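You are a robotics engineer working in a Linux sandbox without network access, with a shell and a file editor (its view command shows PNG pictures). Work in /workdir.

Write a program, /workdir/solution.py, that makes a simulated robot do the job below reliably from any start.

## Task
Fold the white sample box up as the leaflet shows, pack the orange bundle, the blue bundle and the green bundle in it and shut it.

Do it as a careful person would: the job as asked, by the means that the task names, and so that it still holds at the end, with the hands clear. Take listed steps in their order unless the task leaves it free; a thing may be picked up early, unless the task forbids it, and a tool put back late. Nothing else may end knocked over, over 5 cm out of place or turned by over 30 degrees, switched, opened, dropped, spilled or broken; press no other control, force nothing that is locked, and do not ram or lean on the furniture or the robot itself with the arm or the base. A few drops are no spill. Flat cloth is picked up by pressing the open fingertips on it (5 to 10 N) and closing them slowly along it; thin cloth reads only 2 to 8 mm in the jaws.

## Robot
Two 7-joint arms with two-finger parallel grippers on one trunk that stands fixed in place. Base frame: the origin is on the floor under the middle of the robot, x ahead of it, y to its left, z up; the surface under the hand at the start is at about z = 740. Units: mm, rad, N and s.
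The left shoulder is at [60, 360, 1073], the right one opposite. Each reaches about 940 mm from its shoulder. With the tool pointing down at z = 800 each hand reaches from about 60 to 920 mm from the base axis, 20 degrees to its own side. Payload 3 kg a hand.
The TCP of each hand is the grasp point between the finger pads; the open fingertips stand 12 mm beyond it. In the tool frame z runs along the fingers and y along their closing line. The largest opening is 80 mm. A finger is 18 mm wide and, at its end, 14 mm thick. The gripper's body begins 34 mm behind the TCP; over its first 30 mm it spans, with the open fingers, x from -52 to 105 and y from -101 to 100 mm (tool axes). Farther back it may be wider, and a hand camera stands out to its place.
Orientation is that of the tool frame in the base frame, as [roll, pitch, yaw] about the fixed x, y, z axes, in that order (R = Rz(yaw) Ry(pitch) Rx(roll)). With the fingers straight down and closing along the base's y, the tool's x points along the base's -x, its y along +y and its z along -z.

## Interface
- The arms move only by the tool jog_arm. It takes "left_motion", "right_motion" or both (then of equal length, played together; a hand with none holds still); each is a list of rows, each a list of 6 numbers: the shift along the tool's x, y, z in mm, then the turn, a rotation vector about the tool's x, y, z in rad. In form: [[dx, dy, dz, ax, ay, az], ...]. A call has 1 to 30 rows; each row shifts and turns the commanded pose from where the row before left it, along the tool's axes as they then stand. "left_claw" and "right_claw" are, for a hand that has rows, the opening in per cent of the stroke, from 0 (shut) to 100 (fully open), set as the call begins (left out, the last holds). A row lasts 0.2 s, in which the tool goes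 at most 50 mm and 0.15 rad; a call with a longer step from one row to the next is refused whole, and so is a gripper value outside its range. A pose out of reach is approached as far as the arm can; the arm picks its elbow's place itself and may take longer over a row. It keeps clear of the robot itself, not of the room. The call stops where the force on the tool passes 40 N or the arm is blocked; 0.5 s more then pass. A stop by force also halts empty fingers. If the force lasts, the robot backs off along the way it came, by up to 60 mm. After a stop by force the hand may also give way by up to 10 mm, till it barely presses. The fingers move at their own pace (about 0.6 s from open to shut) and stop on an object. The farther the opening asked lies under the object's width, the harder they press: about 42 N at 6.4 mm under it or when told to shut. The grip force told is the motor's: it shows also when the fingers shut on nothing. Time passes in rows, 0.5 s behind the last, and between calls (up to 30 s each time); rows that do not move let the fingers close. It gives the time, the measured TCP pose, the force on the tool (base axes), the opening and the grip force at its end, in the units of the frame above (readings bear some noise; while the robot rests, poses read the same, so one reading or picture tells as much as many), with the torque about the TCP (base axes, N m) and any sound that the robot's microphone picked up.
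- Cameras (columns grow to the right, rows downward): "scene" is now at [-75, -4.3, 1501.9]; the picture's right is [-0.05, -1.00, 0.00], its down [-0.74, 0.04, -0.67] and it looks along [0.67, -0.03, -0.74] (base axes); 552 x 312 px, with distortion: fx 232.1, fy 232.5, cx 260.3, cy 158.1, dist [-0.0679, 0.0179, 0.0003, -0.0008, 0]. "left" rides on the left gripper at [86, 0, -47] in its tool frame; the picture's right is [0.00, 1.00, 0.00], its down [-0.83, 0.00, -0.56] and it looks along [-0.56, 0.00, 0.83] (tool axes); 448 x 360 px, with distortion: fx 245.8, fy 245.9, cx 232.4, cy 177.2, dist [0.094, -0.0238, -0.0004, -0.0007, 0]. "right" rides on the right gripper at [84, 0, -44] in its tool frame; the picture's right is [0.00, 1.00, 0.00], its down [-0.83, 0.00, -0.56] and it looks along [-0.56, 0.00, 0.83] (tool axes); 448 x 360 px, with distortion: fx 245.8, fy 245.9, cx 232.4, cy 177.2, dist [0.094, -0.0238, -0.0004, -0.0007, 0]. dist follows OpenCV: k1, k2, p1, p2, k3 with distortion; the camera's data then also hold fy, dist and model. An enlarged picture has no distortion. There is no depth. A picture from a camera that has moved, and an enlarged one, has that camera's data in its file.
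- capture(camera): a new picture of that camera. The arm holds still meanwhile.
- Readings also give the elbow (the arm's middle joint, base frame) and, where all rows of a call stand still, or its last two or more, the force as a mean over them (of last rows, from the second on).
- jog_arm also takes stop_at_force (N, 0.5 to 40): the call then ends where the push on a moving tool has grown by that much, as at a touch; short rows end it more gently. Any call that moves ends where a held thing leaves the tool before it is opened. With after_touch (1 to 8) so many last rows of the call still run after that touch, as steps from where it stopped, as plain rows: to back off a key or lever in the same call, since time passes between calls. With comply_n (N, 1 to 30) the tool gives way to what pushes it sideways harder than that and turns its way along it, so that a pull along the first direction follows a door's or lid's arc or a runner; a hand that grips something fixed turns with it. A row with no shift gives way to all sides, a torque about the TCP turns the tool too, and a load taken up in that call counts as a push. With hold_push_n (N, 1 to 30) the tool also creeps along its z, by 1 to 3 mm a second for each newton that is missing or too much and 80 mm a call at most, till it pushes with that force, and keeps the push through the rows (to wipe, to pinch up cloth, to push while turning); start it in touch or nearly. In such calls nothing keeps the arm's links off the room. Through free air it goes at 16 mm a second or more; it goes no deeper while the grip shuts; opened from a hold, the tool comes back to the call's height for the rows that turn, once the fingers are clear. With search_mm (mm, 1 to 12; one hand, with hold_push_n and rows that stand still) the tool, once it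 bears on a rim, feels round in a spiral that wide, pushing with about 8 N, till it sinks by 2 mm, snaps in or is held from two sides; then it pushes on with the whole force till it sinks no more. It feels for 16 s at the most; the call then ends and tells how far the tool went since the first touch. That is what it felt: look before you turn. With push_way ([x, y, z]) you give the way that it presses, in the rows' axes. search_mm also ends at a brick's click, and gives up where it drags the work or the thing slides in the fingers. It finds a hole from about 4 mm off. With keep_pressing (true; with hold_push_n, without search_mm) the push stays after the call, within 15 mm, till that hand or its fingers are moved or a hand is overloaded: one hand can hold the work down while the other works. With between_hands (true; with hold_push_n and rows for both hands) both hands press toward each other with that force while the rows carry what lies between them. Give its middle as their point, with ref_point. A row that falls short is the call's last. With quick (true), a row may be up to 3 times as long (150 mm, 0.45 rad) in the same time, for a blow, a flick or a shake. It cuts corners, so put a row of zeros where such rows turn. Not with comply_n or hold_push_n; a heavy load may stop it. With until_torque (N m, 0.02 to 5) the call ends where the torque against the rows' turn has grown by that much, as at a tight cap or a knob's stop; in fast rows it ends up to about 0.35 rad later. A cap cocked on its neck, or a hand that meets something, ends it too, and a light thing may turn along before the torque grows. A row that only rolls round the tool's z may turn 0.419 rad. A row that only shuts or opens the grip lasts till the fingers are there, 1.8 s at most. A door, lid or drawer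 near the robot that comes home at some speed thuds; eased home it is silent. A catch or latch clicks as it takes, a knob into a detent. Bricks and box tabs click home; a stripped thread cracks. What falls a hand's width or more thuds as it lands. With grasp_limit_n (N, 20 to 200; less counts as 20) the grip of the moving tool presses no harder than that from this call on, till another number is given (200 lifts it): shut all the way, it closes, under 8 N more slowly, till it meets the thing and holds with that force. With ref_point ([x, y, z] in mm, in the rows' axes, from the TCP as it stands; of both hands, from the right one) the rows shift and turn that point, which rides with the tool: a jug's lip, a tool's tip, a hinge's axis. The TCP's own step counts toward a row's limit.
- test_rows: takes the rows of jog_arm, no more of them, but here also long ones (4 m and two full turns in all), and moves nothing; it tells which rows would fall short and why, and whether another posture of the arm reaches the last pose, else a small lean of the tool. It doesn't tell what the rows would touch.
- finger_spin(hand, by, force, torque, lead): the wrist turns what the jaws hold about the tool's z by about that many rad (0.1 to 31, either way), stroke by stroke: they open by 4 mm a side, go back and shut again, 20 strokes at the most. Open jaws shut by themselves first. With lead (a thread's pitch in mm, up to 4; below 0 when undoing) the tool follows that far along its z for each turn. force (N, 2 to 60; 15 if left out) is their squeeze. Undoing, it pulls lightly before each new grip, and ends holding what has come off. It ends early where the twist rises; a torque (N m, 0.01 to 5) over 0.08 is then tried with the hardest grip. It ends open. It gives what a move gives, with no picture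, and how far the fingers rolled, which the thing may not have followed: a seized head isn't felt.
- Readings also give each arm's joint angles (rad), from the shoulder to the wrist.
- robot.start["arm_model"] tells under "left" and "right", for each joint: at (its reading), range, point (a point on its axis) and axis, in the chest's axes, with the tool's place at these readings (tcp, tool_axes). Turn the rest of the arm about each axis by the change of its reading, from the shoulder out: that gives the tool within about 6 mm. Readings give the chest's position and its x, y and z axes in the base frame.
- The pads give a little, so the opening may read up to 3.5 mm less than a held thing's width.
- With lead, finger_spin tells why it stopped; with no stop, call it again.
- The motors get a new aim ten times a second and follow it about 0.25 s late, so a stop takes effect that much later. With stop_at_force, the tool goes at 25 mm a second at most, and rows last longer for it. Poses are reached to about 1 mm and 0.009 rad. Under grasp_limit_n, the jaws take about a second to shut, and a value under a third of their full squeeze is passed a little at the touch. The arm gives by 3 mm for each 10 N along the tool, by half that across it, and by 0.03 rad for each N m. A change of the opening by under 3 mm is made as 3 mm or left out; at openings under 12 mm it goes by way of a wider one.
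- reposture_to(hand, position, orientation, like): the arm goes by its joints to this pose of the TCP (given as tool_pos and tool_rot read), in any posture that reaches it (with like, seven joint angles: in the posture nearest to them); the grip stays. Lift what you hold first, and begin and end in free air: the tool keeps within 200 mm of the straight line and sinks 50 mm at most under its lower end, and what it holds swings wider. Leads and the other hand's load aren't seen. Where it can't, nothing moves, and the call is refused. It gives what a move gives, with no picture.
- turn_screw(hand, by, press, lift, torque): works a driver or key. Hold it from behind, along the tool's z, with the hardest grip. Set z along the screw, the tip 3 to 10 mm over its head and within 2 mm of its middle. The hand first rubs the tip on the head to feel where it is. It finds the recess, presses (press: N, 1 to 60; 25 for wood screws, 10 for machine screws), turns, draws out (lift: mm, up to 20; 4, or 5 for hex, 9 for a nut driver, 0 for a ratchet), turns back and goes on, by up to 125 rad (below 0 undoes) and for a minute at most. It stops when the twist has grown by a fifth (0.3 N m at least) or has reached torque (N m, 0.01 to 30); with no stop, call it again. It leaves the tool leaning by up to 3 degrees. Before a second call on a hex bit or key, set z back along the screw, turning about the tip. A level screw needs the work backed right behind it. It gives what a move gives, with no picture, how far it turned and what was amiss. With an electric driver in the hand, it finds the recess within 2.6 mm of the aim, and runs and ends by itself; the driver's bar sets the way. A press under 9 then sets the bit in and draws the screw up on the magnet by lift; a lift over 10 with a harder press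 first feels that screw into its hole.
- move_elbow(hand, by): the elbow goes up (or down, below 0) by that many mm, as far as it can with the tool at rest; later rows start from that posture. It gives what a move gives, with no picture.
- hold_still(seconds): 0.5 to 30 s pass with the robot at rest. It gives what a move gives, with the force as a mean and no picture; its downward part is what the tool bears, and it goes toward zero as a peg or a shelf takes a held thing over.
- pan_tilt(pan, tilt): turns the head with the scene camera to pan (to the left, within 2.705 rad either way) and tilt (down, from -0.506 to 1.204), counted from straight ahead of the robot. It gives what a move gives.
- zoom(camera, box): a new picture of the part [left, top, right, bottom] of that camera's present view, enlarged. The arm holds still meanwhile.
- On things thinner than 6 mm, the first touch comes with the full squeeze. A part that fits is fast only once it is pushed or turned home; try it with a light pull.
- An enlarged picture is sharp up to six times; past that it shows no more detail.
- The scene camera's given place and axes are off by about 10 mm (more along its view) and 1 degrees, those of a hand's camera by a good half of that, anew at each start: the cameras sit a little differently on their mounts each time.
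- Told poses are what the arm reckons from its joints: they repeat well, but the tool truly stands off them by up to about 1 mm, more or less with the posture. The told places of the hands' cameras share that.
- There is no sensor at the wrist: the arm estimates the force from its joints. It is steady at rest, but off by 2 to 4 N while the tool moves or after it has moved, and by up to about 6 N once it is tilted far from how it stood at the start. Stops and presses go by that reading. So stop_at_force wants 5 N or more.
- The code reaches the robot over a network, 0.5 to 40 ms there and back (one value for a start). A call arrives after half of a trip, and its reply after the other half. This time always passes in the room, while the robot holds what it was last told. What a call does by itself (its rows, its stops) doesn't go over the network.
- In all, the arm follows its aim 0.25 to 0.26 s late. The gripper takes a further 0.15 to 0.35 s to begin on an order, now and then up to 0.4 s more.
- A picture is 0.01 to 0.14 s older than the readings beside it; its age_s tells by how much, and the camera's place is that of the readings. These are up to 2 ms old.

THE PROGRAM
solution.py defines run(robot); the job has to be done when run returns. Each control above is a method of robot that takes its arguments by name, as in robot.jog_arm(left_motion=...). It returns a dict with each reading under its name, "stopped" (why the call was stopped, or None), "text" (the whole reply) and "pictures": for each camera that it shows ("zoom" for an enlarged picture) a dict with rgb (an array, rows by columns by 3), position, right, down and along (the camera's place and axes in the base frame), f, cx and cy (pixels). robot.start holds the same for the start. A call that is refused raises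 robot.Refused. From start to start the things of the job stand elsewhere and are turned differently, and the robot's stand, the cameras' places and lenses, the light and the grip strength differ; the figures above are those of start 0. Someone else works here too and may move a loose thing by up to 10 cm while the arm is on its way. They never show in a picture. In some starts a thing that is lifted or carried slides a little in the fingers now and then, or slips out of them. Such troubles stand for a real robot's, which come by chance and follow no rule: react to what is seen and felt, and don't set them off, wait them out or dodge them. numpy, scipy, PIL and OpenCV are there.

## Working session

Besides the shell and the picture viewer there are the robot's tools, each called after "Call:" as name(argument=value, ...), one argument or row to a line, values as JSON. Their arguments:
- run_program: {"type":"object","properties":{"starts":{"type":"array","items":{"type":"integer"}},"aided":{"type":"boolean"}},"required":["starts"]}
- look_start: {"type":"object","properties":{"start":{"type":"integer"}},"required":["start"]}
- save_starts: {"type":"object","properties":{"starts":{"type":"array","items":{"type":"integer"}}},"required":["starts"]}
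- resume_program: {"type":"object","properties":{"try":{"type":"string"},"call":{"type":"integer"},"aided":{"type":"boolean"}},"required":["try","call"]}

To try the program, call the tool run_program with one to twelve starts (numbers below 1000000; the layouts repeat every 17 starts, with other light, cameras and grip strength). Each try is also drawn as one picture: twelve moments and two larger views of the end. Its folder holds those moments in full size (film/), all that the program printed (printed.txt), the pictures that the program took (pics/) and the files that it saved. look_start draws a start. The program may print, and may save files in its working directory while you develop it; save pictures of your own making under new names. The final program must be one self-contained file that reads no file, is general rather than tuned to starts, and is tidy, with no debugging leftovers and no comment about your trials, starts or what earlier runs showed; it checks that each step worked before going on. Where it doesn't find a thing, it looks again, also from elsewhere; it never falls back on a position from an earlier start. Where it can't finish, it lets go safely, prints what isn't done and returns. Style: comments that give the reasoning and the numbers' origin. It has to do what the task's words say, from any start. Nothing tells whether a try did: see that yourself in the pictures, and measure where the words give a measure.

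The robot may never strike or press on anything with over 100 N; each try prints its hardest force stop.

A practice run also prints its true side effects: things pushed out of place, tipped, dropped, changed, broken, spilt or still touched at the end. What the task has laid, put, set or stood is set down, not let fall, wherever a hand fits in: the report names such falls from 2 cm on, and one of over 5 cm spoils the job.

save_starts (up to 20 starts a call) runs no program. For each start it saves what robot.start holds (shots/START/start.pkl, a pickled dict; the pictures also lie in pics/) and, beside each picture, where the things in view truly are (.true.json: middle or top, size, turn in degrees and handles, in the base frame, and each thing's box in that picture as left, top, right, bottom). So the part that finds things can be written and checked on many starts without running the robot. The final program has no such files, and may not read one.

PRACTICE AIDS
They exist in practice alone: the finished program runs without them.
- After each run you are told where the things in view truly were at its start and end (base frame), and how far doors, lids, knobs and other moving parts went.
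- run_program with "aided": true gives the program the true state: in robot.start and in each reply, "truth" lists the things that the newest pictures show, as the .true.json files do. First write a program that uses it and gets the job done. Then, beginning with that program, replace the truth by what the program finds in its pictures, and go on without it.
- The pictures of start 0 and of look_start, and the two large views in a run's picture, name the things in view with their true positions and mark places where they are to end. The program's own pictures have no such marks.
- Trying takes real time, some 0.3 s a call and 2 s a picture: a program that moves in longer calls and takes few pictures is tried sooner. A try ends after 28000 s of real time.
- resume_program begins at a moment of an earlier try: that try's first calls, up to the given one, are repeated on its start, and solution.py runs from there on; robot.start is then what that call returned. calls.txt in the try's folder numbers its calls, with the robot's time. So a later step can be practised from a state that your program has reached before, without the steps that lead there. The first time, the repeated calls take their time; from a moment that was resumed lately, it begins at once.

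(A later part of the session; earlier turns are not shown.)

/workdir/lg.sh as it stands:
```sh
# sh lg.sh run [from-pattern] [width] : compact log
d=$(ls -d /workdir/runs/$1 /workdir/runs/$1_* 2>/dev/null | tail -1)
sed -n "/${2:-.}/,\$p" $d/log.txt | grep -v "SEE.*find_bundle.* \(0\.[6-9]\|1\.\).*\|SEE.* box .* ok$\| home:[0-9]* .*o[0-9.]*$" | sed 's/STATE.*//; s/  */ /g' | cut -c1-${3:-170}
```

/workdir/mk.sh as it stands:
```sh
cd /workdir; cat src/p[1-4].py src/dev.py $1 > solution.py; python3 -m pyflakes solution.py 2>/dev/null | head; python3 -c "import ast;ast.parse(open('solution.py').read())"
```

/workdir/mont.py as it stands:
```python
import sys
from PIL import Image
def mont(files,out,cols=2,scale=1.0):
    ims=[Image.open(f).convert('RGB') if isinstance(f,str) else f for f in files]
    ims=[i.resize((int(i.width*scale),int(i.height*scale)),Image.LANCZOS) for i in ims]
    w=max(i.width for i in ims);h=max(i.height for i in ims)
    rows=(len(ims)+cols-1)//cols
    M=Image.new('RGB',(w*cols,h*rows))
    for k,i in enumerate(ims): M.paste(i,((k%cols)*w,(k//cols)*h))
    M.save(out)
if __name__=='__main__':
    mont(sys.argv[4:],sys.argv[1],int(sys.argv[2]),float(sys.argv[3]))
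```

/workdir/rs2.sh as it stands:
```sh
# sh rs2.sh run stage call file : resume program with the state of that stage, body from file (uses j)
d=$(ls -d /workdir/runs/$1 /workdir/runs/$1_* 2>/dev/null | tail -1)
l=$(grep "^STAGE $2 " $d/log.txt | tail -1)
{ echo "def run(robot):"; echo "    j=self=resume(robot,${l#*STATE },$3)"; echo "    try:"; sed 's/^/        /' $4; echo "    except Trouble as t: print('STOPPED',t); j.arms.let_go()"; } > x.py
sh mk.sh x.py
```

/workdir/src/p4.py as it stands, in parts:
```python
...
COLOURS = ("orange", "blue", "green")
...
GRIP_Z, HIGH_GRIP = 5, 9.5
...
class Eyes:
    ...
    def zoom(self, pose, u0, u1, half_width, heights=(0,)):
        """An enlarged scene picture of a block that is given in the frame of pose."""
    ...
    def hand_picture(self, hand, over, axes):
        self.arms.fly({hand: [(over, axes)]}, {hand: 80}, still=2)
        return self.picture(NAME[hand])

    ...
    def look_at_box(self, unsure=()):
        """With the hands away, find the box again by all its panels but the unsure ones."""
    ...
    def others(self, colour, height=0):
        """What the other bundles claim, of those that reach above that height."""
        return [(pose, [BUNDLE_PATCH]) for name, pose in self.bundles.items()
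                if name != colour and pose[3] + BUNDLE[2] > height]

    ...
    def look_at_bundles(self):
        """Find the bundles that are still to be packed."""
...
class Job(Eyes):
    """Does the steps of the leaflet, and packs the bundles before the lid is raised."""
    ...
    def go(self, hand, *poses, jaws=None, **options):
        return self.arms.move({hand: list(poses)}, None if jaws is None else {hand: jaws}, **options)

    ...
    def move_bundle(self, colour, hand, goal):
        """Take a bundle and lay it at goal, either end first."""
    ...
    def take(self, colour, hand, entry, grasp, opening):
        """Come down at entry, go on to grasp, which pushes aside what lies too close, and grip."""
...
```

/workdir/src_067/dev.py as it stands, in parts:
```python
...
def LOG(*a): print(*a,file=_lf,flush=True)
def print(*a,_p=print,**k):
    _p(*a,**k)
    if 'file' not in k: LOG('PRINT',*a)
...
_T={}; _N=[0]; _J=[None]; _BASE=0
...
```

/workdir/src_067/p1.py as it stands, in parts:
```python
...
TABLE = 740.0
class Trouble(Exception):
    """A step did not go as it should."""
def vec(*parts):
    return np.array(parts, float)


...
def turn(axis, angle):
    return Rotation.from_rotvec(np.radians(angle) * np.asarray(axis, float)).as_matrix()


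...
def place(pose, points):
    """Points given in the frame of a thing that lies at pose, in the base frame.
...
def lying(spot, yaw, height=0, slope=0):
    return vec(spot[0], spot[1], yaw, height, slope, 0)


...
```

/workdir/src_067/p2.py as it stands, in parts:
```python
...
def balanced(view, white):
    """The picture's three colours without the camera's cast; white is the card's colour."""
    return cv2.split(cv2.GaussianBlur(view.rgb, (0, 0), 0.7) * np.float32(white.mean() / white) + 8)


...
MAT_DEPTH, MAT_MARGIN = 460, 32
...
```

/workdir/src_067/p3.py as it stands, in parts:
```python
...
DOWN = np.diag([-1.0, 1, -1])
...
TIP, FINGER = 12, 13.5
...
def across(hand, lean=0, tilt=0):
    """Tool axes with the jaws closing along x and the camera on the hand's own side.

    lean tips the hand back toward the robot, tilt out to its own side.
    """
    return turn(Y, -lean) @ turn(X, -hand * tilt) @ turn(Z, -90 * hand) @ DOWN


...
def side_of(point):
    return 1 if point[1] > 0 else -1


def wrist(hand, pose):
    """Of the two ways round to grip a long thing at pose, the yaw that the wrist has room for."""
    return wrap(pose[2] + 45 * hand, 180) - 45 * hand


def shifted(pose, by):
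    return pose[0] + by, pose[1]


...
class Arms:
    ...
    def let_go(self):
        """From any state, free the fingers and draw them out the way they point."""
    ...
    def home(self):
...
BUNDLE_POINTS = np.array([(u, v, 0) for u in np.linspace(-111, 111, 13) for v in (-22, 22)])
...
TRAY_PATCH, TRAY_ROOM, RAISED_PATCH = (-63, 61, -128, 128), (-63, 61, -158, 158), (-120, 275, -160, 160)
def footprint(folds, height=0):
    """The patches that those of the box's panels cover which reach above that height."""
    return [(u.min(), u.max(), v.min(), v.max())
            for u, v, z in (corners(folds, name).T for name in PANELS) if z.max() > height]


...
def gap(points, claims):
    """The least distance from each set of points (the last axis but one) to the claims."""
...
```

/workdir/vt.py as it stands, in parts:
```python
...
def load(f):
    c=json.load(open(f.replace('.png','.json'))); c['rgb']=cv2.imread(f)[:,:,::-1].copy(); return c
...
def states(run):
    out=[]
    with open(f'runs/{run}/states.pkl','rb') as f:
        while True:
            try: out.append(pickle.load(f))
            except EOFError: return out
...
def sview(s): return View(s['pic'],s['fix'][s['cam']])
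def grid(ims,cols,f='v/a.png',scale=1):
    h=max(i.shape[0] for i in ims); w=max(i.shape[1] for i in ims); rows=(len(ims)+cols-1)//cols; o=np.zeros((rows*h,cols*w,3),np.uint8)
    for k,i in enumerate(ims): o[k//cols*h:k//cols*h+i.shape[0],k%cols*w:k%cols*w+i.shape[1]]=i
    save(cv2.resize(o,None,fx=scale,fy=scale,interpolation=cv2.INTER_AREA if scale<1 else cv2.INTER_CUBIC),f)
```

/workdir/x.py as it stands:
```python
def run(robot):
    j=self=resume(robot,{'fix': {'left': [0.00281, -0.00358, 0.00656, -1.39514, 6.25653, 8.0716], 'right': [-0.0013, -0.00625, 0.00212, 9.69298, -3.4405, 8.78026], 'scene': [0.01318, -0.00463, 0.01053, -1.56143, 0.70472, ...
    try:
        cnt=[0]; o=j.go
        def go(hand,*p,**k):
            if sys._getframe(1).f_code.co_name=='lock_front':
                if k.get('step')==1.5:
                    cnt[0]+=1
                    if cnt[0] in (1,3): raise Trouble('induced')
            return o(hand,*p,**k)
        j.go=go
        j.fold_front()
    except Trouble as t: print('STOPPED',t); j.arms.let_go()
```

```bash
cd /workdir && sh lg.sh 073 "^#21[6-9]" 200 | sed 's/ r F\[[^]]*\] d\[[^]]*\] o79..//' | grep -v "hold_down\|let_go:[0-9]*$"
```

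```text
#217 t357 curl_front:1342 l F[-5 1 4] d[-2.8 -0.2 1.9] o39.8 box=(528,-114,0,0) LF=93.3 WT=46.0 IW=12.2 FW=90.6 LS=86.8
#218 t359 lock_front:1355 l F[ 0 -3 12] d[ 0.1 -0.2 4.8] o40.4 WT=97.7 IW=16.1 LS=90.5
#219 t361 lock_front:1356 l F[1 0 7] d[ 1.3 -0.3 4.1] o34.8 box=(528,-113,0,0) LF=92.7 IW=37.1 WT=98.6
#220 t363 lock_front:1357 l F[4 0 6] d[2.6 0. 2.9] o30.1 LF=91.0 IW=58.8
#221 t364 lock_front:1359 box=(527,-113,0,0) LF=90.1 RF=90.0
#222 t367 lock_front:1372 l F[2 2 2] d[2.1 0.7 2.9] o36.0 box=(525,-113,0,0) LF=89.6 IW=54.2 FW=89.8 WT=96.8
#223 t368 lock_front:1374 l F[1 0 1] d[-2.4 -0.7 -1.8] o36.2 box=(521,-114,0,0) IW=49.6 FW=88.4 WT=95.5
#224 t370 lock_front:1376 l F[0 1 1] d[-2.2 -0.7 -1.8] o79.7 box=(520,-114,0,0) LF=88.6 FW=68.7 IW=34.3 WT=69.3
PRINT While trying to lock the front wall: induced
#225 t372 let_go:679 l F[0 1 1] d[0. 0. 0.] o79.7
#226 t373 let_go:680 l F[1 1 0] d[-0.6 -0.5 -0.7] o79.7 box=(525,-113,0,0) LF=87.5 IW=30.6 WT=56.6 FW=51.6
#227 t374 let_go:681 l F[1 0 0] d[ 0.3 0.2 -0.3] o79.7
#229 t377 let_go:680 RS=90.7
#230 t378 let_go:681 RF=87.9
#240 t388 curl_front:1326 l F[ 1 -2 1] d[0.2 0.7 0.2] o0.0
#241 t389 curl_front:1326
#245 t394 curl_front:1329 l F[ 2 -2 -1] d[-0.6 0.5 0.7] o0.0
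#246 t399 curl_front:1331 l F[1 0 0] d[0.6 0.3 1.2] o0.0
#247 t402 curl_front:1332 l F[ 2 -1 0] d[-0.1 0.6 0.7] o0.0
#248 t404 curl_front:1333 l F[ 2 -1 -1] d[-0.4 0.6 1. ] o40.0
#249 t405 curl_front:1336
#252 t413 curl_front:1342 l F[-2 1 0] d[-2. 0.1 1.5] o40.2 box=(526,-113,0,0) LF=89.4 FW=85.8 LS=89.8
#253 t415 lock_front:1355 l F[0 0 6] d[-0.9 -0. 3.7] o40.2 WT=77.1 IW=45.7 FW=83.2
#254 t417 lock_front:1356 l F[ 3 -2 0] d[-1.6 -0.2 6.4] o32.8 IW=51.3 FW=86.9 WT=84.6 STOP stopped in row 4 (left hand): the held thing left the tool; the commande
#255 t418 lock_front:1356 l F[ 2 -2 4] d[ 0.1 -0.3 0.6] o32.2 IW=50.6 FW=88.2 WT=92.5
#256 t420 lock_front:1357 l F[1 2 6] d[ 0.3 -0.8 1.6] o29.8 IW=62.0 FW=88.9 WT=97.3
#257 t422 lock_front:1359 RF=89.6
#258 t423 lock_front:1364 l F[ 1 -1 8] d[ 0.9 -0.9 3.4] o23.2 box=(527,-113,0,0) LF=90.0 IW=87.5 FW=90.4 WT=78.6
#259 t426 lock_front:1372 l F[1 0 4] d[ 0.8 -1.3 4.4] o35.9 box=(523,-112,0,0) LF=89.5 IW=72.0 FW=88.0 WT=81.4
#260 t427 lock_front:1374 l F[ 1 -1 0] d[-0.4 0.7 -4.1] o36.1 IW=67.4
#261 t429 lock_front:1376 l F[0 0 0] d[-0.4 0.9 -4.6] o80.0 box=(522,-112,0,0) LF=88.0 FW=63.4 IW=48.6 WT=62.4
PRINT While trying to lock the front wall: induced
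#262 t431 let_go:679 l F[0 0 0] d[0. 0. 0.] o80.0
#263 t432 let_go:680 l F[-1 0 0] d[-0.2 0.9 0.2] o80.0 box=(528,-111,-1,0) LF=87.2 IW=45.4 WT=56.9 FW=51.8
#264 t433 let_go:681 l F[0 0 0] d[ 0.3 -0.2 -0.3] o80.0
#266 t436 let_go:680 RF=87.8
#276 t447 curl_front:1326 l F[ 0 0 -1] d[ 0.1 -0.7 -0.3] o0.0
#280 t452 curl_front:1329 l F[3 0 0] d[-0.3 -0.4 -0.5] o0.0 box=(528,-110,-1,0)
#281 t458 curl_front:1331 l F[ 1 -1 0] d[-0.2 -1.1 -0.3] o0.0
#282 t460 curl_front:1332 l F[0 1 0] d[ 0.2 -1. 0.3] o0.0
#283 t462 curl_front:1333 l F[1 1 0] d[-0.3 -1. 0.5] o40.0
#284 t463 curl_front:1336
#287 t471 curl_front:1342 l F[-3 0 2] d[-2.2 -1.1 1.2] o40.2 box=(529,-110,-1,0) LF=89.5 FW=88.0
#288 t473 lock_front:1355 l F[ 0 -1 3] d[-1.2 -1.5 2.1] o40.2 box=(530,-110,-1,0) IW=53.7 WT=71.4 FW=82.9
#289 t475 lock_front:1356 l F[-1 0 2] d[-1.3 -1.2 1.6] o32.2 IW=66.0 FW=86.9 WT=77.6
#290 t477 lock_front:1357 l F[0 0 1] d[-0.9 -1.2 6.4] o28.8 IW=68.1 FW=87.8 WT=82.2 STOP stopped in row 3 (left hand): the held thing left the tool; the commanded po
#291 t479 lock_front:1357 l F[0 0 4] d[-0.3 -0.4 1.3] o28.6 IW=69.5 FW=90.2 WT=90.8
#292 t480 lock_front:1359 RF=89.6
#293 t482 lock_front:1364 l F[0 0 7] d[ 0.9 -0.6 2.7] o21.8 box=(533,-109,-1,0) IW=91.8 WT=76.6
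#294 t485 lock_front:1364 l F[ 2 -2 4] d[1.1 0.4 2.1] o14.5 IW=108.1 WT=69.8
#295 t486 lock_front:1364 l F[1 0 5] d[ 0.5 -0.1 2. ] o10.4 box=(530,-109,-1,1) IW=109.7 WT=70.4 LS=88.6 BW=0.7
#296 t488 lock_front:1364 l F[-1 0 3] d[ 0.4 -0.3 1.4] o9.4 IW=110.2 WT=69.9
#297 t490 lock_front:1364 l F[ 0 0 -1] d[-0.4 0.1 0.5] o9.2 box=(529,-109,-1,0) IW=111.5 WT=68.5 BW=-0.3
#298 t491 lock_front:1370 l F[2 1 5] d[ 1.5 -0.3 3.1] o10.0 box=(530,-109,-1,2) LF=90.0 IW=105.3 WT=75.0 BW=1.5
#299 t493 lock_front:1370 l F[1 2 9] d[ 2.5 -0.5 4.2] o12.1 IW=99.1 WT=81.4 BW=2.2 HEARD click, click
#300 t494 lock_front:1370 l F[ 1 2 10] d[ 2.7 -0.5 5.1] o14.8 box=(530,-109,-1,3) IW=96.6 WT=84.0
#301 t496 lock_front:1372 l F[0 1 0] d[ 3.4 -1.2 8.1] o36.0 box=(531,-110,-1,0) FW=89.5 WT=82.8 BW=-0.1 SHORT left row 1 (row 1: the arm can't take that pose from this posture; short by 0.0 mm and 0.0
#302 t497 lock_front:1374 l F[0 1 0] d[-3.2 1.3 -7.9] o36.0
#303 t500 lock_front:1376 l F[1 1 0] d[-3.1 1.4 -8. ] o80.0
#304 t501 lock_front:1377 l F[ 1 0 -1] d[-0.8 0.4 -0.2] o80.0
```

```bash
cd /workdir && P=runs/067_start1008/pics; ls $P | grep png | tail -26 | tr '\n' ' '; python3 mont.py v/a.png 2 1.0 $P/439_zoom.png $P/441_left.png $P/446_left.png $P/456_right.png
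```

```text
396_zoom.png 397_zoom.png 398_zoom.png 399_zoom.png 414_zoom.png 416_left.png 418_zoom.png 419_zoom.png 422_left.png 425_left.png 428_right.png 432_right.png 435_zoom.png 436_zoom.png 437_zoom.png 439_zoom.png 441_left.png 443_zoom.png 444_zoom.png 446_left.png 449_left.png 453_right.png 456_right.png 459_zoom.png 460_zoom.png 461_zoom.png 
```

View /workdir/v/a.png

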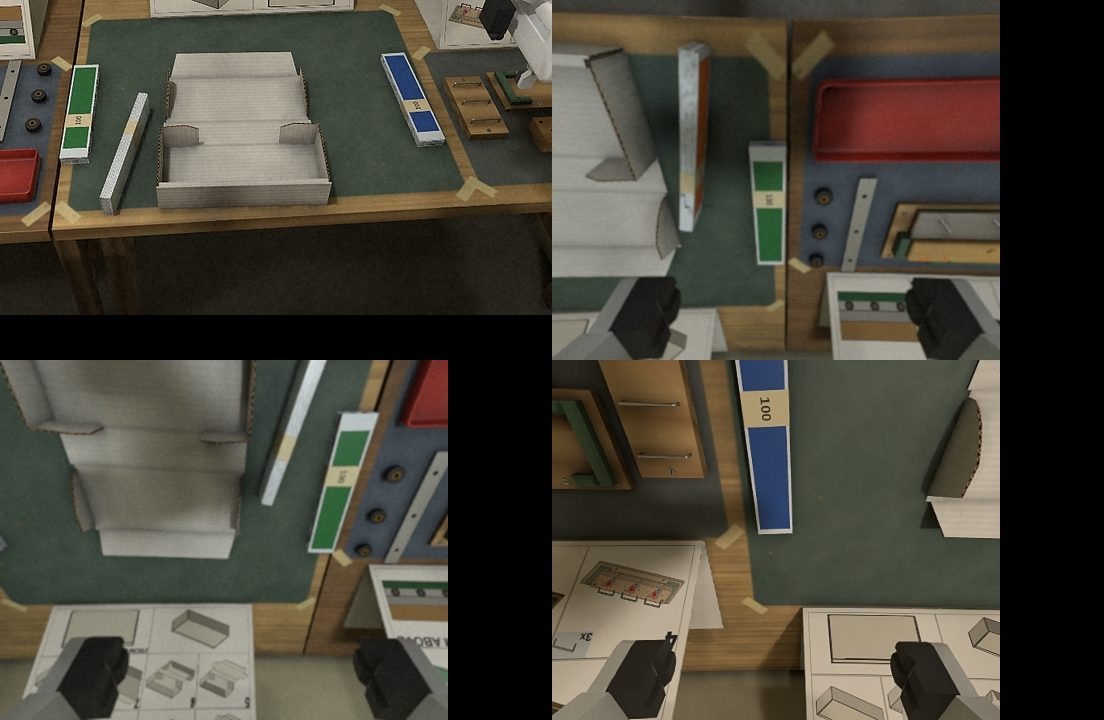

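```bash
cd /workdir && cat drop.py; grep -n "^STAGE" runs/068_start1001/log.txt | cut -c1-40; sh lg.sh 068_start1001 "STAGE pack" 200 | head -24;  sh lg.sh 068_start1000 "STAGE pack" 200 | grep -A8 STOP | head -24
```

```text
og=Job.go; cur=[None]
def go(s,hand,*poses,**o):
    if o.get('step')==40 and o.get('carrying') and FR.get(cur[0]):
        f=FR.pop(cur[0]); a,b=poses
        mid=(a[0]+f*(b[0]-a[0]),a[1]@Rotation.from_rotvec(f*Rotation.from_matrix(a[1].T@b[1]).as_rotvec()).as_matrix())
        og(s,hand,a,mid,**o); s.arms.grip(hand,70,grasp_limit_n=200); raise Trouble('induced %s'%f)
    return og(s,hand,*poses,**o)
Job.go=go
for i,c in enumerate(COLOURS):
    cur[0]=c; self.pack_one(c,3+16*i)
25:STAGE fold_sides call 31 STATE {'fix'
127:STAGE fold_ears call 119 STATE {'fix
216:STAGE fold_front call 197 STATE {'fi
258:STAGE fold_lid_flaps call 236 STATE 
346:STAGE pack call 314 STATE {'fix': {'
441:STAGE shut call 394 STATE {'fix': {'
STAGE pack call 314 
 way_in ('orange', 1) (0, np.float64(26.232922040762297))
#321 t516 take:1117 l F[0 2 0] d[-1. -0.5 -0.8] o61.0
#322 t518 descend:1055 l F[1 0 0] d[-0.2 -0.3 -0.6] o61.0
#323 t518 take:1120 l F[1 0 0] d[-0.2 -0. -0.7] o61.0
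#324 t521 take:1121 l F[1 0 0] d[-0.2 -0. -0.7] o43.6
#325 t522 move_bundle:1098 l F[ 0 -1 0] d[ 77.7 194.8 -0.9] o28.2 or=(623,116,748,5,0) STOP stopped in row 4 (left hand): the held thing left the tool; the commanded pose is now the measured one
#326 t524 move_bundle:1112 l F[ 0 -1 0] d[-0. -0.3 -0. ] o53.2
#327 t526 move_bundle:1113 l F[ 2 -1 0] d[0.2 0. 0.4] o53.2
PRINT While trying to pack the orange bundle: stopped in row 4 (left hand): the held thing left the tool; the commanded pose is now the measured one
#328 t528 let_go:679 l F[ 1 -1 0] d[-0.1 0. 0.1] o69.2
#329 t529 let_go:680 l F[ 0 1 -1] d[-0.1 -0.2 -0.8] o69.2
#330 t530 let_go:681 l F[0 2 0] d[0.1 0.1 0.4] o69.2
 way_in ('orange', 1) (0, np.float64(28.7740361453816))
#339 t542 take:1117 l F[0 0 1] d[ 1.2 -0.1 -0.9] o61.2
#340 t543 descend:1055 l F[0 0 0] d[ 0.6 0.2 -0.6] o61.2
#341 t544 take:1120 l F[0 0 0] d[ 0.6 0.4 -0.5] o61.2
#342 t546 take:1121 l F[-1 1 4] d[ 0.6 0.4 -0.5] o43.6
#343 t550 move_bundle:1098 l F[ 1 0 -2] d[ 1.5 0.4 -1.1] o43.6 or=(533,-112,819,-91,1)
#345 t550 zoom:795 zoom or=(533,-112,819,-91,0)
#346 t551 move_bundle:1101 l F[ 0 0 -1] d[ 1.4 0.4 -1. ] o43.6 or=(533,-113,819,-90,1)
#347 t554 descend:1055 l F[1 0 0] d[ 1.3 0.1 -1.1] o43.6 or=(533,-114,755,-90,0)
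#348 t556 move_bundle:1112 l F[0 1 0] d[ 1.3 0.1 -1.3] o53.6 or=(533,-114,751,-91,0)
#349 t558 move_bundle:1113 l F[0 2 0] d[0. 0.1 0.3] o53.6
#349 t544 move_bundle:1098 l F[ 0 -1 1] d[ 38.2 251.1 -1.7] o30.8 gr=(574,209,748,3,0) STOP stopped in row 4 (left hand): the held thing left the tool; the commanded pose is now the measured one
#350 t545 move_bundle:1112 l F[0 0 2] d[-0. -0.5 0.6] o52.8
#351 t547 move_bundle:1113 l F[ 0 -1 -1] d[-0.2 0.5 -0.2] o52.8
PRINT While trying to pack the green bundle: stopped in row 4 (left hand): the held thing left the tool; the commanded pose is now the measured one
#352 t549 let_go:679 l F[ 0 -1 -1] d[ 0. 0. -0.1] o68.6
#353 t550 let_go:680 l F[1 0 1] d[ 0.4 -0.9 0.1] o68.6
#354 t551 let_go:681 l F[ 2 -1 -1] d[-0.6 0.4 0. ] o68.6
 way_in ('green', 1) (0, np.float64(104.75935961762889))
#360 t559 take:1117 l F[ 2 -2 3] d[ 0.8 -0.2 -0.3] o60.5
```

```bash
cd /workdir && grep -h "pack the.*held thing" runs/0[4-7]*/printed.txt | cut -c1-90; cat > b.py <<'E'
j.look_at_bundles()
p=j.bundles['orange']; hand=1
ax=turn(Z,wrist(hand,p))@DOWN
g=(place(p,(0,0,GRIP_Z+TIP)),ax)
j.take('orange',hand,g,g,61)
j.go(hand,shifted(g,200*Z),carrying=True)
here=vec(560,100,1000)
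j.go(hand,(here,across(1)),carrying=True)
for lean in (0,-45,-100):
    j.go(hand,(here,across(1,lean)),carrying=True)
    j.zoom((*here[:2],0),-100,100,150,(200,300))
E
sh rs2.sh 068_start1001 pack 314 b.py
```

```text
While trying to pack the blue bundle: stopped in row 6 (right hand): the held thing left t
While trying to pack the blue bundle: stopped in row 6 (right hand): the held thing left t
While trying to pack the blue bundle: stopped in row 6 (right hand): the held thing left t
While trying to pack the orange bundle: stopped in row 7 (left hand): the held thing left 
While trying to pack the green bundle: stopped in row 4 (left hand): the held thing left t
While trying to pack the orange bundle: stopped in row 4 (left hand): the held thing left 
```

Call:
resume_program(
  try="068_start1001",
  call=314,
  aided=true,
)

```text
start 1001: the program ran to its end; ended at 530 s after 18 calls; force stops 0; side effects: sb orange is still touched; picture: runs/074_start1001/film.png
truly, at the start (base frame, mm): white sample box middle [591.0, -148.0, 741.0], turned -83.0 degrees; orange bundle middle [624.0, 118.0, 748.0], turned 5.0 degrees; white sample box inside top [593.0, -148.0, 743.0], turned -83.0 degrees; blue bundle middle [582.0, -363.0, 748.0], turned -2.0 degrees; green bundle middle [611.0, 210.0, 748.0], turned -1.0 degrees; wire staple middle [550.0, -455.0, 757.0], turned -90.0 degrees; black thumb nut middle [670.0, 308.0, 747.0], turned -90.0 degrees; white sample box right front ear middle [523.0, -311.0, 741.0], turned to -0.0 degrees (shut 90.0, open 0.0); wire staple middle [595.0, -455.0, 757.0], turned -90.0 degrees; black thumb nut middle [600.0, 308.0, 747.0], turned -90.0 degrees; black thumb nut middle [740.0, 308.0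, 747.0], turned -90.0 degrees; white sample box right side middle [610.0, -300.0, 741.0], turned to 0.0 degrees (shut 90.0, open 0.0); wire staple middle [640.0, -455.0, 757.0], turned -90.0 degrees; clamp bar middle [670.0, 365.0, 744.0], turned 0.0 degrees; white sample box left back ear middle [660.0, 14.0, 741.0], turned to 0.0 degrees (shut 90.0, open 0.0); white sample box right back ear middle [697.0, -289.0, 741.0], turned to 0.0 degrees (shut 90.0, open 0.0)
truly, at the end (base frame, mm): white sample box middle [529.0, -113.0, 742.0], turned -91.0 degrees; orange bundle middle [550.0, 101.0, 998.0], turned -90.0 degrees; white sample box inside top [531.0, -113.0, 743.0], turned -91.0 degrees; blue bundle middle [588.0, -371.0, 748.0], turned 0.0 degrees; green bundle middle [611.0, 210.0, 748.0], turned -1.0 degrees; wire staple middle [550.0, -455.0, 757.0], turned -90.0 degrees; white sample box left side middle [531.0, 13.0, 768.0], turned to 90.6 degrees (shut 90.0, open 0.0); wire staple middle [595.0, -455.0, 757.0], turned -90.0 degrees; white sample box left back ear middle [590.0, -17.0, 768.0], turned to 86.3 degrees (shut 90.0, open 0.0); white sample box left front ear middle [472.0, -16.0, 768.0], turned to 89.6 degrees (shut 90.0, open 0.0); wire staple middle [640.0, -455.0, 757.0], turned -90.0 degrees; white sample box right side middle [527.0, -239.0, 768.0], turned to 90.8 degrees (shut 90.0, open 0.0); white sample box left lid wing middle [705.0, 4.0, 761.0], turned to 96.6 degrees (shut 90.0, open 0.0); white sample box wall top middle [471.0, -113.0, 795.0], turned to 85.5 degrees (shut 90.0, open 0.0); white sample box right front ear middle [469.0, -209.0, 768.0], turned to 89.6 degrees (shut 90.0, open 0.0); white sample box right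 back ear middle [588.0, -211.0, 768.0], turned to 85.8 degrees (shut 90.0, open 0.0)
truly, parts that move: white sample box right front ear turns from 90 (shut) to 0 (open) degrees: -0 at the start, -0 to 89.6 on the way, 89.6 at the end; white sample box right side turns from 90 (shut) to 0 (open) degrees: 0 at the start, 0 to 90.8 on the way, 90.8 at the end; white sample box left back ear turns from 90 (shut) to 0 (open) degrees: 0 at the start, 0 to 86.5 on the way, 86.3 at the end; white sample box right back ear turns from 90 (shut) to 0 (open) degrees: 0 at the start, 0 to 85.9 on the way, 85.8 at the end; white sample box back wall turns from 90 (shut) to 0 (open) degrees: -0 at the start, -0 to 1.3 on the way, -0 at the end; white sample box inner wall turns from 90 (shut) to 0 (open) degrees: -0 at the start, -0 to 112.5 on the way, 93.7 at the end; white sample box lid turns from 90 (shut) to 0 (open) degrees: 0 at the start, 0 to 0 on the way, 0 at the end; white sample box wall top turns from 90 (shut) to 0 (open) degrees: -0 at the start, -0 to 98.6 on the way, 85.5 at the end
```

```bash
cd /workdir && P=runs/074_start1001/pics; python3 mont.py v/a.png 2 1.0 $(ls $P/*zoom.png | tail -2)
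```

```text
(no output)
```

View /workdir/v/a.png

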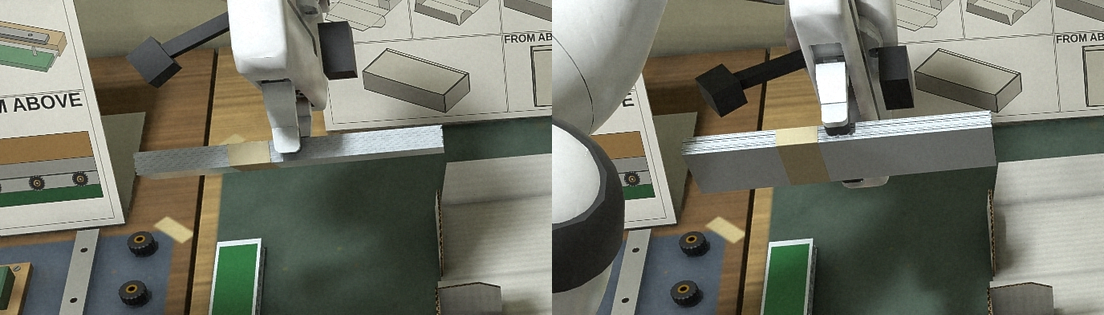

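```bash
cd /workdir && python3 - <<'E'
import json,glob
f=sorted(glob.glob('shots/*/pics/*scene*.true.json'))[0]
d=json.load(open(f))
d=d if isinstance(d,list) else d.get('things',d)
for t in d:
    if 'bundle' in t['name']: print(t)
E
cat vt.py | head -50
```

```text
{'name': 'orange bundle', 'centre': [721.0, 168.0, 748.0], 'size': [222.0, 44.0, 16.0], 'yaw': 3.0, 'tilt': 0, 'foot_top_z': [740.0, 756.0], 'box': [207, 126, 218, 162]}
{'name': 'blue bundle', 'centre': [612.0, -315.0, 748.0], 'size': [222.0, 44.0, 16.0], 'yaw': 14.0, 'tilt': 0, 'foot_top_z': [740.0, 756.0], 'box': [305, 139, 336, 179]}
{'name': 'green bundle', 'centre': [671.0, 251.0, 748.0], 'size': [222.0, 44.0, 16.0], 'yaw': 5.0, 'tilt': 0, 'foot_top_z': [740.0, 756.0], 'box': [187, 133, 200, 172]}
import os,json,glob,time,pickle,sys,re
for p in ('p1','p2'): exec(open(f'src/{p}.py').read())
np.set_printoptions(precision=2,suppress=True,linewidth=200)
def load(f):
    c=json.load(open(f.replace('.png','.json'))); c['rgb']=cv2.imread(f)[:,:,::-1].copy(); return c
def truth(i):
    T={}
    for f in glob.glob(f"shots/{i if os.path.isdir(f'shots/{i}') else i%17}/pics/*.true.json"):
        d=json.load(open(f)); d=d if isinstance(d,list) else d.get('things',d)
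        for t in d: T[t['name']]=t
    return T
def tpose(t,a=0): return vec(*t['centre'][:2],t['yaw']+a)
def draw(view,edges,k=3,col=(255,0,0),im=None):
    if im is None: im=cv2.resize(view.rgb.astype(np.uint8),None,fx=k,fy=k,interpolation=cv2.INTER_CUBIC)
    for p in view.project(edges[:,0]): cv2.circle(im,tuple(np.round((p+.5)*k-.5).astype(int)),1,col,-1)
    return im
def save(im,f='v/a.png'): cv2.imwrite(f,np.ascontiguousarray(im[:,:,::-1]))
def states(run):
    out=[]
    with open(f'runs/{run}/states.pkl','rb') as f:
        while True:
            try: out.append(pickle.load(f))
            except EOFError: return out
KEY={'RF':('ear',-1,-1),'RB':('ear',-1,1),'LF':('ear',1,-1),'LB':('ear',1,1),'RS':('side',-1),'LS':('side',1),'FW':'front wall','WT':'wall top','IW':'inner wall','BW':'back wall','LID':'lid','TK':'tuck','RW':('wing',-1),'LW':('wing',1)}
def tfolds(s): return {KEY[k]:v for k,v in s['T'].items() if k in KEY}
def sview(s): return View(s['pic'],s['fix'][s['cam']])
def grid(ims,cols,f='v/a.png',scale=1):
    h=max(i.shape[0] for i in ims); w=max(i.shape[1] for i in ims); rows=(len(ims)+cols-1)//cols; o=np.zeros((rows*h,cols*w,3),np.uint8)
    for k,i in enumerate(ims): o[k//cols*h:k//cols*h+i.shape[0],k%cols*w:k%cols*w+i.shape[1]]=i
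    save(cv2.resize(o,None,fx=scale,fy=scale,interpolation=cv2.INTER_AREA if scale<1 else cv2.INTER_CUBIC),f)
```

```bash
cd /workdir && cat > survey_drop.py <<'E'
rng=np.random.default_rng(SEED)
og=Job.go; FR=[None]
def go(s,hand,*poses,**o):
    if o.get('step')==40 and o.get('carrying') and FR[0]:
        rows=s.arms.rows({hand:list(poses)},40,8,0); k=FR[0]; FR[0]=None
        og(s,hand,*[r[hand] for r in rows[:k]],**o)
        with contextlib.suppress(Trouble): og(s,hand,*[r[hand] for r in rows[k:k+4]],jaws=70,**o)
        raise Trouble('induced')
    return og(s,hand,*poses,**o)
Job.go=go
j.look_at_bundles(); home=dict(j.bundles); n=0
while n<NMAX and len(j.packed)<3:
    c=[x for x in COLOURS if x not in j.packed]; c=c[n%len(c)]; n+=1
    j.look_at_box(); start=j.bundles[c]; hand=side_of(start[:2]-j.box[:2]); k=FR[0]=int(rng.integers(3,10))
    try: j.move_bundle(c,hand,lying(place(j.box,(3,0,0)),j.box[2]+90,3))
    except Trouble as t: pass
    j.arms.let_go(); j.arms.home(); j.zoom(j.mat,-150,MAT_DEPTH+20,j.mat_half+70)
    t=_T[c[:2]]; LOG('DROP',c,'from',(start[:3]-j.box).round(),'row',k,'->',t,'box',_T['box'])
    odd=t[4]>33
    if not odd:
        try: j.look_at_bundles()
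        except Trouble as e: LOG('DROP notseen',e); odd=True
    if odd:
        for dx,dy,ax in ((-90,0,DOWN),(-60,120*hand,DOWN),(-60,-120*hand,DOWN),(0,90*hand,across(hand))):
            j.hand_picture(hand,vec(min(t[0]+dx,700),t[1]+dy,TABLE+240),ax)
        j.arms.home(); j.packed.append(c); j.bundles[c]=lying(t[:2],t[3]); continue
    for _ in range(200):
        goal=lying((rng.uniform(560,680),j.box[1]+hand*rng.uniform(190,330)),rng.uniform(-15,15))
        if abs(goal[1]-j.mat[1])<j.mat_half-15 and gap(place(goal,BUNDLE_POINTS),[(j.box,[*footprint(j.folds),TRAY_ROOM])])>5 and gap(place(goal,BUNDLE_POINTS),j.others(c))>28: break
    else: goal=home[c]
    try: j.move_bundle(c,hand,goal)
    except Trouble as e: LOG('DROP back failed',e); j.arms.let_go()
    j.arms.home(); j.look_at_bundles()
E
(echo "SEED=1; NMAX=24"; cat survey_drop.py) > b.py; sh rs2.sh 068_start1001 pack 314 b.py
```

```text
(no output)
```

Call:
resume_program(
  try="068_start1001",
  call=314,
  aided=true,
)

```text
start 1001: the program ran to its end; ended at 1234 s after 476 calls; force stops 0; side effects: sb blue was dropped, not set down; sb green was dropped, not set down; orange bundle was let fall 5 cm into its place; blue bundle was let fall 7 cm into its place; green bundle was let fall 6 cm into its place; picture: runs/075_start1001/film.png
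truly, at the start (base frame, mm): white sample box middle [591.0, -148.0, 741.0], turned -83.0 degrees; orange bundle middle [624.0, 118.0, 748.0], turned 5.0 degrees; white sample box inside top [593.0, -148.0, 743.0], turned -83.0 degrees; blue bundle middle [582.0, -363.0, 748.0], turned -2.0 degrees; green bundle middle [611.0, 210.0, 748.0], turned -1.0 degrees; wire staple middle [550.0, -455.0, 757.0], turned -90.0 degrees; black thumb nut middle [670.0, 308.0, 747.0], turned -90.0 degrees; white sample box right front ear middle [523.0, -311.0, 741.0], turned to -0.0 degrees (shut 90.0, open 0.0); wire staple middle [595.0, -455.0, 757.0], turned -90.0 degrees; black thumb nut middle [600.0, 308.0, 747.0], turned -90.0 degrees; black thumb nut middle [740.0, 308.0, 747.0], turned -90.0 degrees; white sample box right side middle [610.0, -300.0, 741.0], turned to 0.0 degrees (shut 90.0, open 0.0); wire staple middle [640.0, -455.0, 757.0], turned -90.0 degrees; clamp bar middle [670.0, 365.0, 744.0], turned 0.0 degrees; white sample box left back ear middle [660.0, 14.0, 741.0], turned to 0.0 degrees (shut 90.0, open 0.0); white sample box right back ear middle [697.0, -289.0, 741.0], turned to 0.0 degrees (shut 90.0, open 0.0)
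truly, at the end (base frame, mm): white sample box middle [535.0, -114.0, 741.0], turned -89.0 degrees; orange bundle middle [593.0, 24.0, 765.0], turned -55.0 degrees; white sample box inside top [536.0, -114.0, 743.0], turned -89.0 degrees; blue bundle middle [614.0, -261.0, 750.0], turned 68.0 degrees; green bundle middle [598.0, 72.0, 760.0], turned -55.0 degrees; wire staple middle [550.0, -455.0, 757.0], turned -90.0 degrees; scrap tray middle [490.0, 410.0, 752.0], turned -90.0 degrees; wire staple middle [595.0, -455.0, 757.0], turned -90.0 degrees; wire staple middle [640.0, -455.0, 757.0], turned -90.0 degrees; black thumb nut middle [600.0, 308.0, 747.0], turned -90.0 degrees; white sample box right side middle [538.0, -240.0, 768.0], turned to 91.5 degrees (shut 90.0, open 0.0); clamp bar middle [670.0, 365.0, 744.0], turned 0.0 degrees; long squeegee middle [663.0, 540.0, 768.0], turned -90.0 degrees; black thumb nut middle [670.0, 308.0, 747.0], turned -90.0 degrees; white sample box right back ear middle [599.0, -209.0, 767.0], turned to 82.0 degrees (shut 90.0, open 0.0); notched rail middle [520.0, -655.0, 753.0], turned -90.0 degrees
truly, parts that move: white sample box right front ear turns from 90 (shut) to 0 (open) degrees: -0 at the start, -0 to 89.6 on the way, 89.6 at the end; white sample box right side turns from 90 (shut) to 0 (open) degrees: 0 at the start, 0 to 91.5 on the way, 91.5 at the end; white sample box left back ear turns from 90 (shut) to 0 (open) degrees: 0 at the start, 0 to 86.3 on the way, 86.3 at the end; white sample box right back ear turns from 90 (shut) to 0 (open) degrees: 0 at the start, 0 to 85.8 on the way, 82 at the end; white sample box left side turns from 90 (shut) to 0 (open) degrees: 90.6 at the start, 90.6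 to 90.8 on the way, 90.8 at the end; white sample box left lid wing turns from 90 (shut) to 0 (open) degrees: 96.6 at the start, 92.7 to 96.6 on the way, 92.7 at the end; white sample box back wall turns from 90 (shut) to 0 (open) degrees: -0 at the start, -0.1 to 0.1 on the way, -0 at the end; white sample box lid turns from 90 (shut) to 0 (open) degrees: 0 at the start, -0.1 to 0.2 on the way, 0 at the end
```

```bash
cd /workdir && grep "^DROP" runs/075*/log.txt
```

```text
DROP orange from [ 95. 231.   6.] row 6 -> (598, 31, 764, -35, 92) box (529, -113, -1, 0)
DROP green from [ 82. 322.  -0.] row 6 -> (597, 70, 761, -54, 146) box (529, -114, -1, 0)
DROP blue from [  58. -258.    1.] row 8 -> (548, -176, 782, 51, 18) box (529, -114, -1, 0)
DROP blue from [  95. -189.    9.] row 9 -> (559, -168, 782, 62, 17) box (529, -114, -1, 0)
DROP blue from [  93. -233.    9.] row 3 -> (594, -303, 748, 15, 0) box (530, -113, 0, 0)
DROP blue from [  84. -207.  357.] row 5 -> (608, -301, 748, 1, 0) box (530, -113, 0, 0)
DROP blue from [  55. -224.    8.] row 3 -> (546, -283, 750, 21, 2) box (531, -114, 0, 0)
DROP blue from [  91. -258.  347.] row 4 -> (598, -293, 748, 16, 0) box (531, -114, 0, 0)
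DROP blue from [ 134. -257.  353.] row 9 -> (628, -232, 751, 70, 0) box (532, -114, 1, 0)
DROP blue from [  62. -219.    4.] row 3 -> (557, -287, 750, 19, 2) box (535, -115, 2, 0)
DROP blue from [  95. -193.    4.] row 6 -> (594, -226, 802, 41, 4) box (535, -114, 1, 0)
DROP blue from [ 123. -195.    8.] row 9 -> (563, -155, 780, 70, 15) box (535, -114, 1, 0)
DROP blue from [  45. -241.  353.] row 3 -> (570, -308, 748, 9, 0) box (535, -114, 1, 0)
DROP blue from [  48. -245.  344.] row 7 -> (570, -287, 748, 13, 0) box (535, -114, 1, 0)
DROP back failed stopped in row 4 (right hand): the held thing left the tool; the commanded pose is now the measured one
DROP blue from [  24. -168.    0.] row 5 -> (540, -238, 802, 30, 2) box (535, -114, 1, 0)
DROP blue from [ 122. -237.   -0.] row 7 -> (614, -261, 750, 68, 179) box (535, -114, 1, 0)
```

```bash
cd /workdir && cat > t12.py <<'E'
from vt import *
S=states(sys.argv[1])
sel=[s for s in S if s['where'][-3:-1]==['run','hand_picture'] or s['where'][:3]==['run','hand_picture','picture']]
print(len(S),len(sel),[s['call'] for s in sel], S[5]['where'])
grid([s['pic']['rgb'] for s in sel],4,scale=0.8)
E
python3 t12.py 075_start1001
```

```text
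101 12 [336, 338, 340, 342, 359, 361, 363, 365, 783, 785, 787, 789] ['run', 'look_at_box', 'zoom_on_box', 'zoom', '_call']
```

View /workdir/v/a.png

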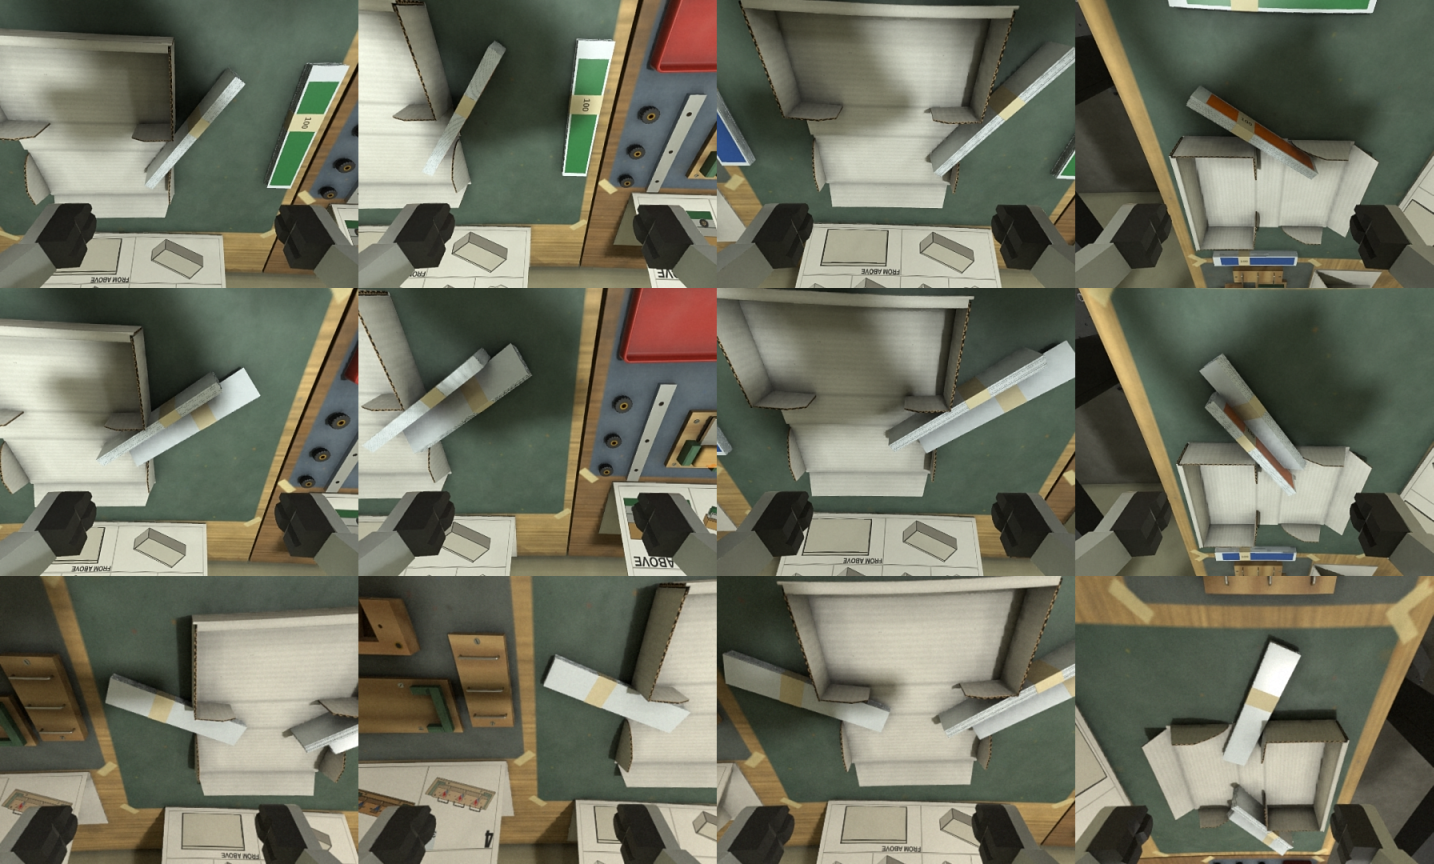

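```bash
cd /workdir && cat > t13.py <<'E'
from vt import *
S=states('075_start1001')
def pale(view,white,k=8):
    r,g,b=balanced(view,white)
    return b/np.maximum(r,g)
sel=[s for s in S if s['call'] in (336,342,361,783,785)]+[s for s in S if s['where'][:2]==['run','zoom']][-1:]
ims=[]
for s in sel:
    v=sview(s); p=pale(v,s['white'])
    ims.append(np.repeat(np.clip((p-0.8)/0.4*255,0,255).astype(np.uint8)[...,None],3,2))
grid(ims,3,scale=0.8)
E
python3 t13.py
```

```text
(no output)
```

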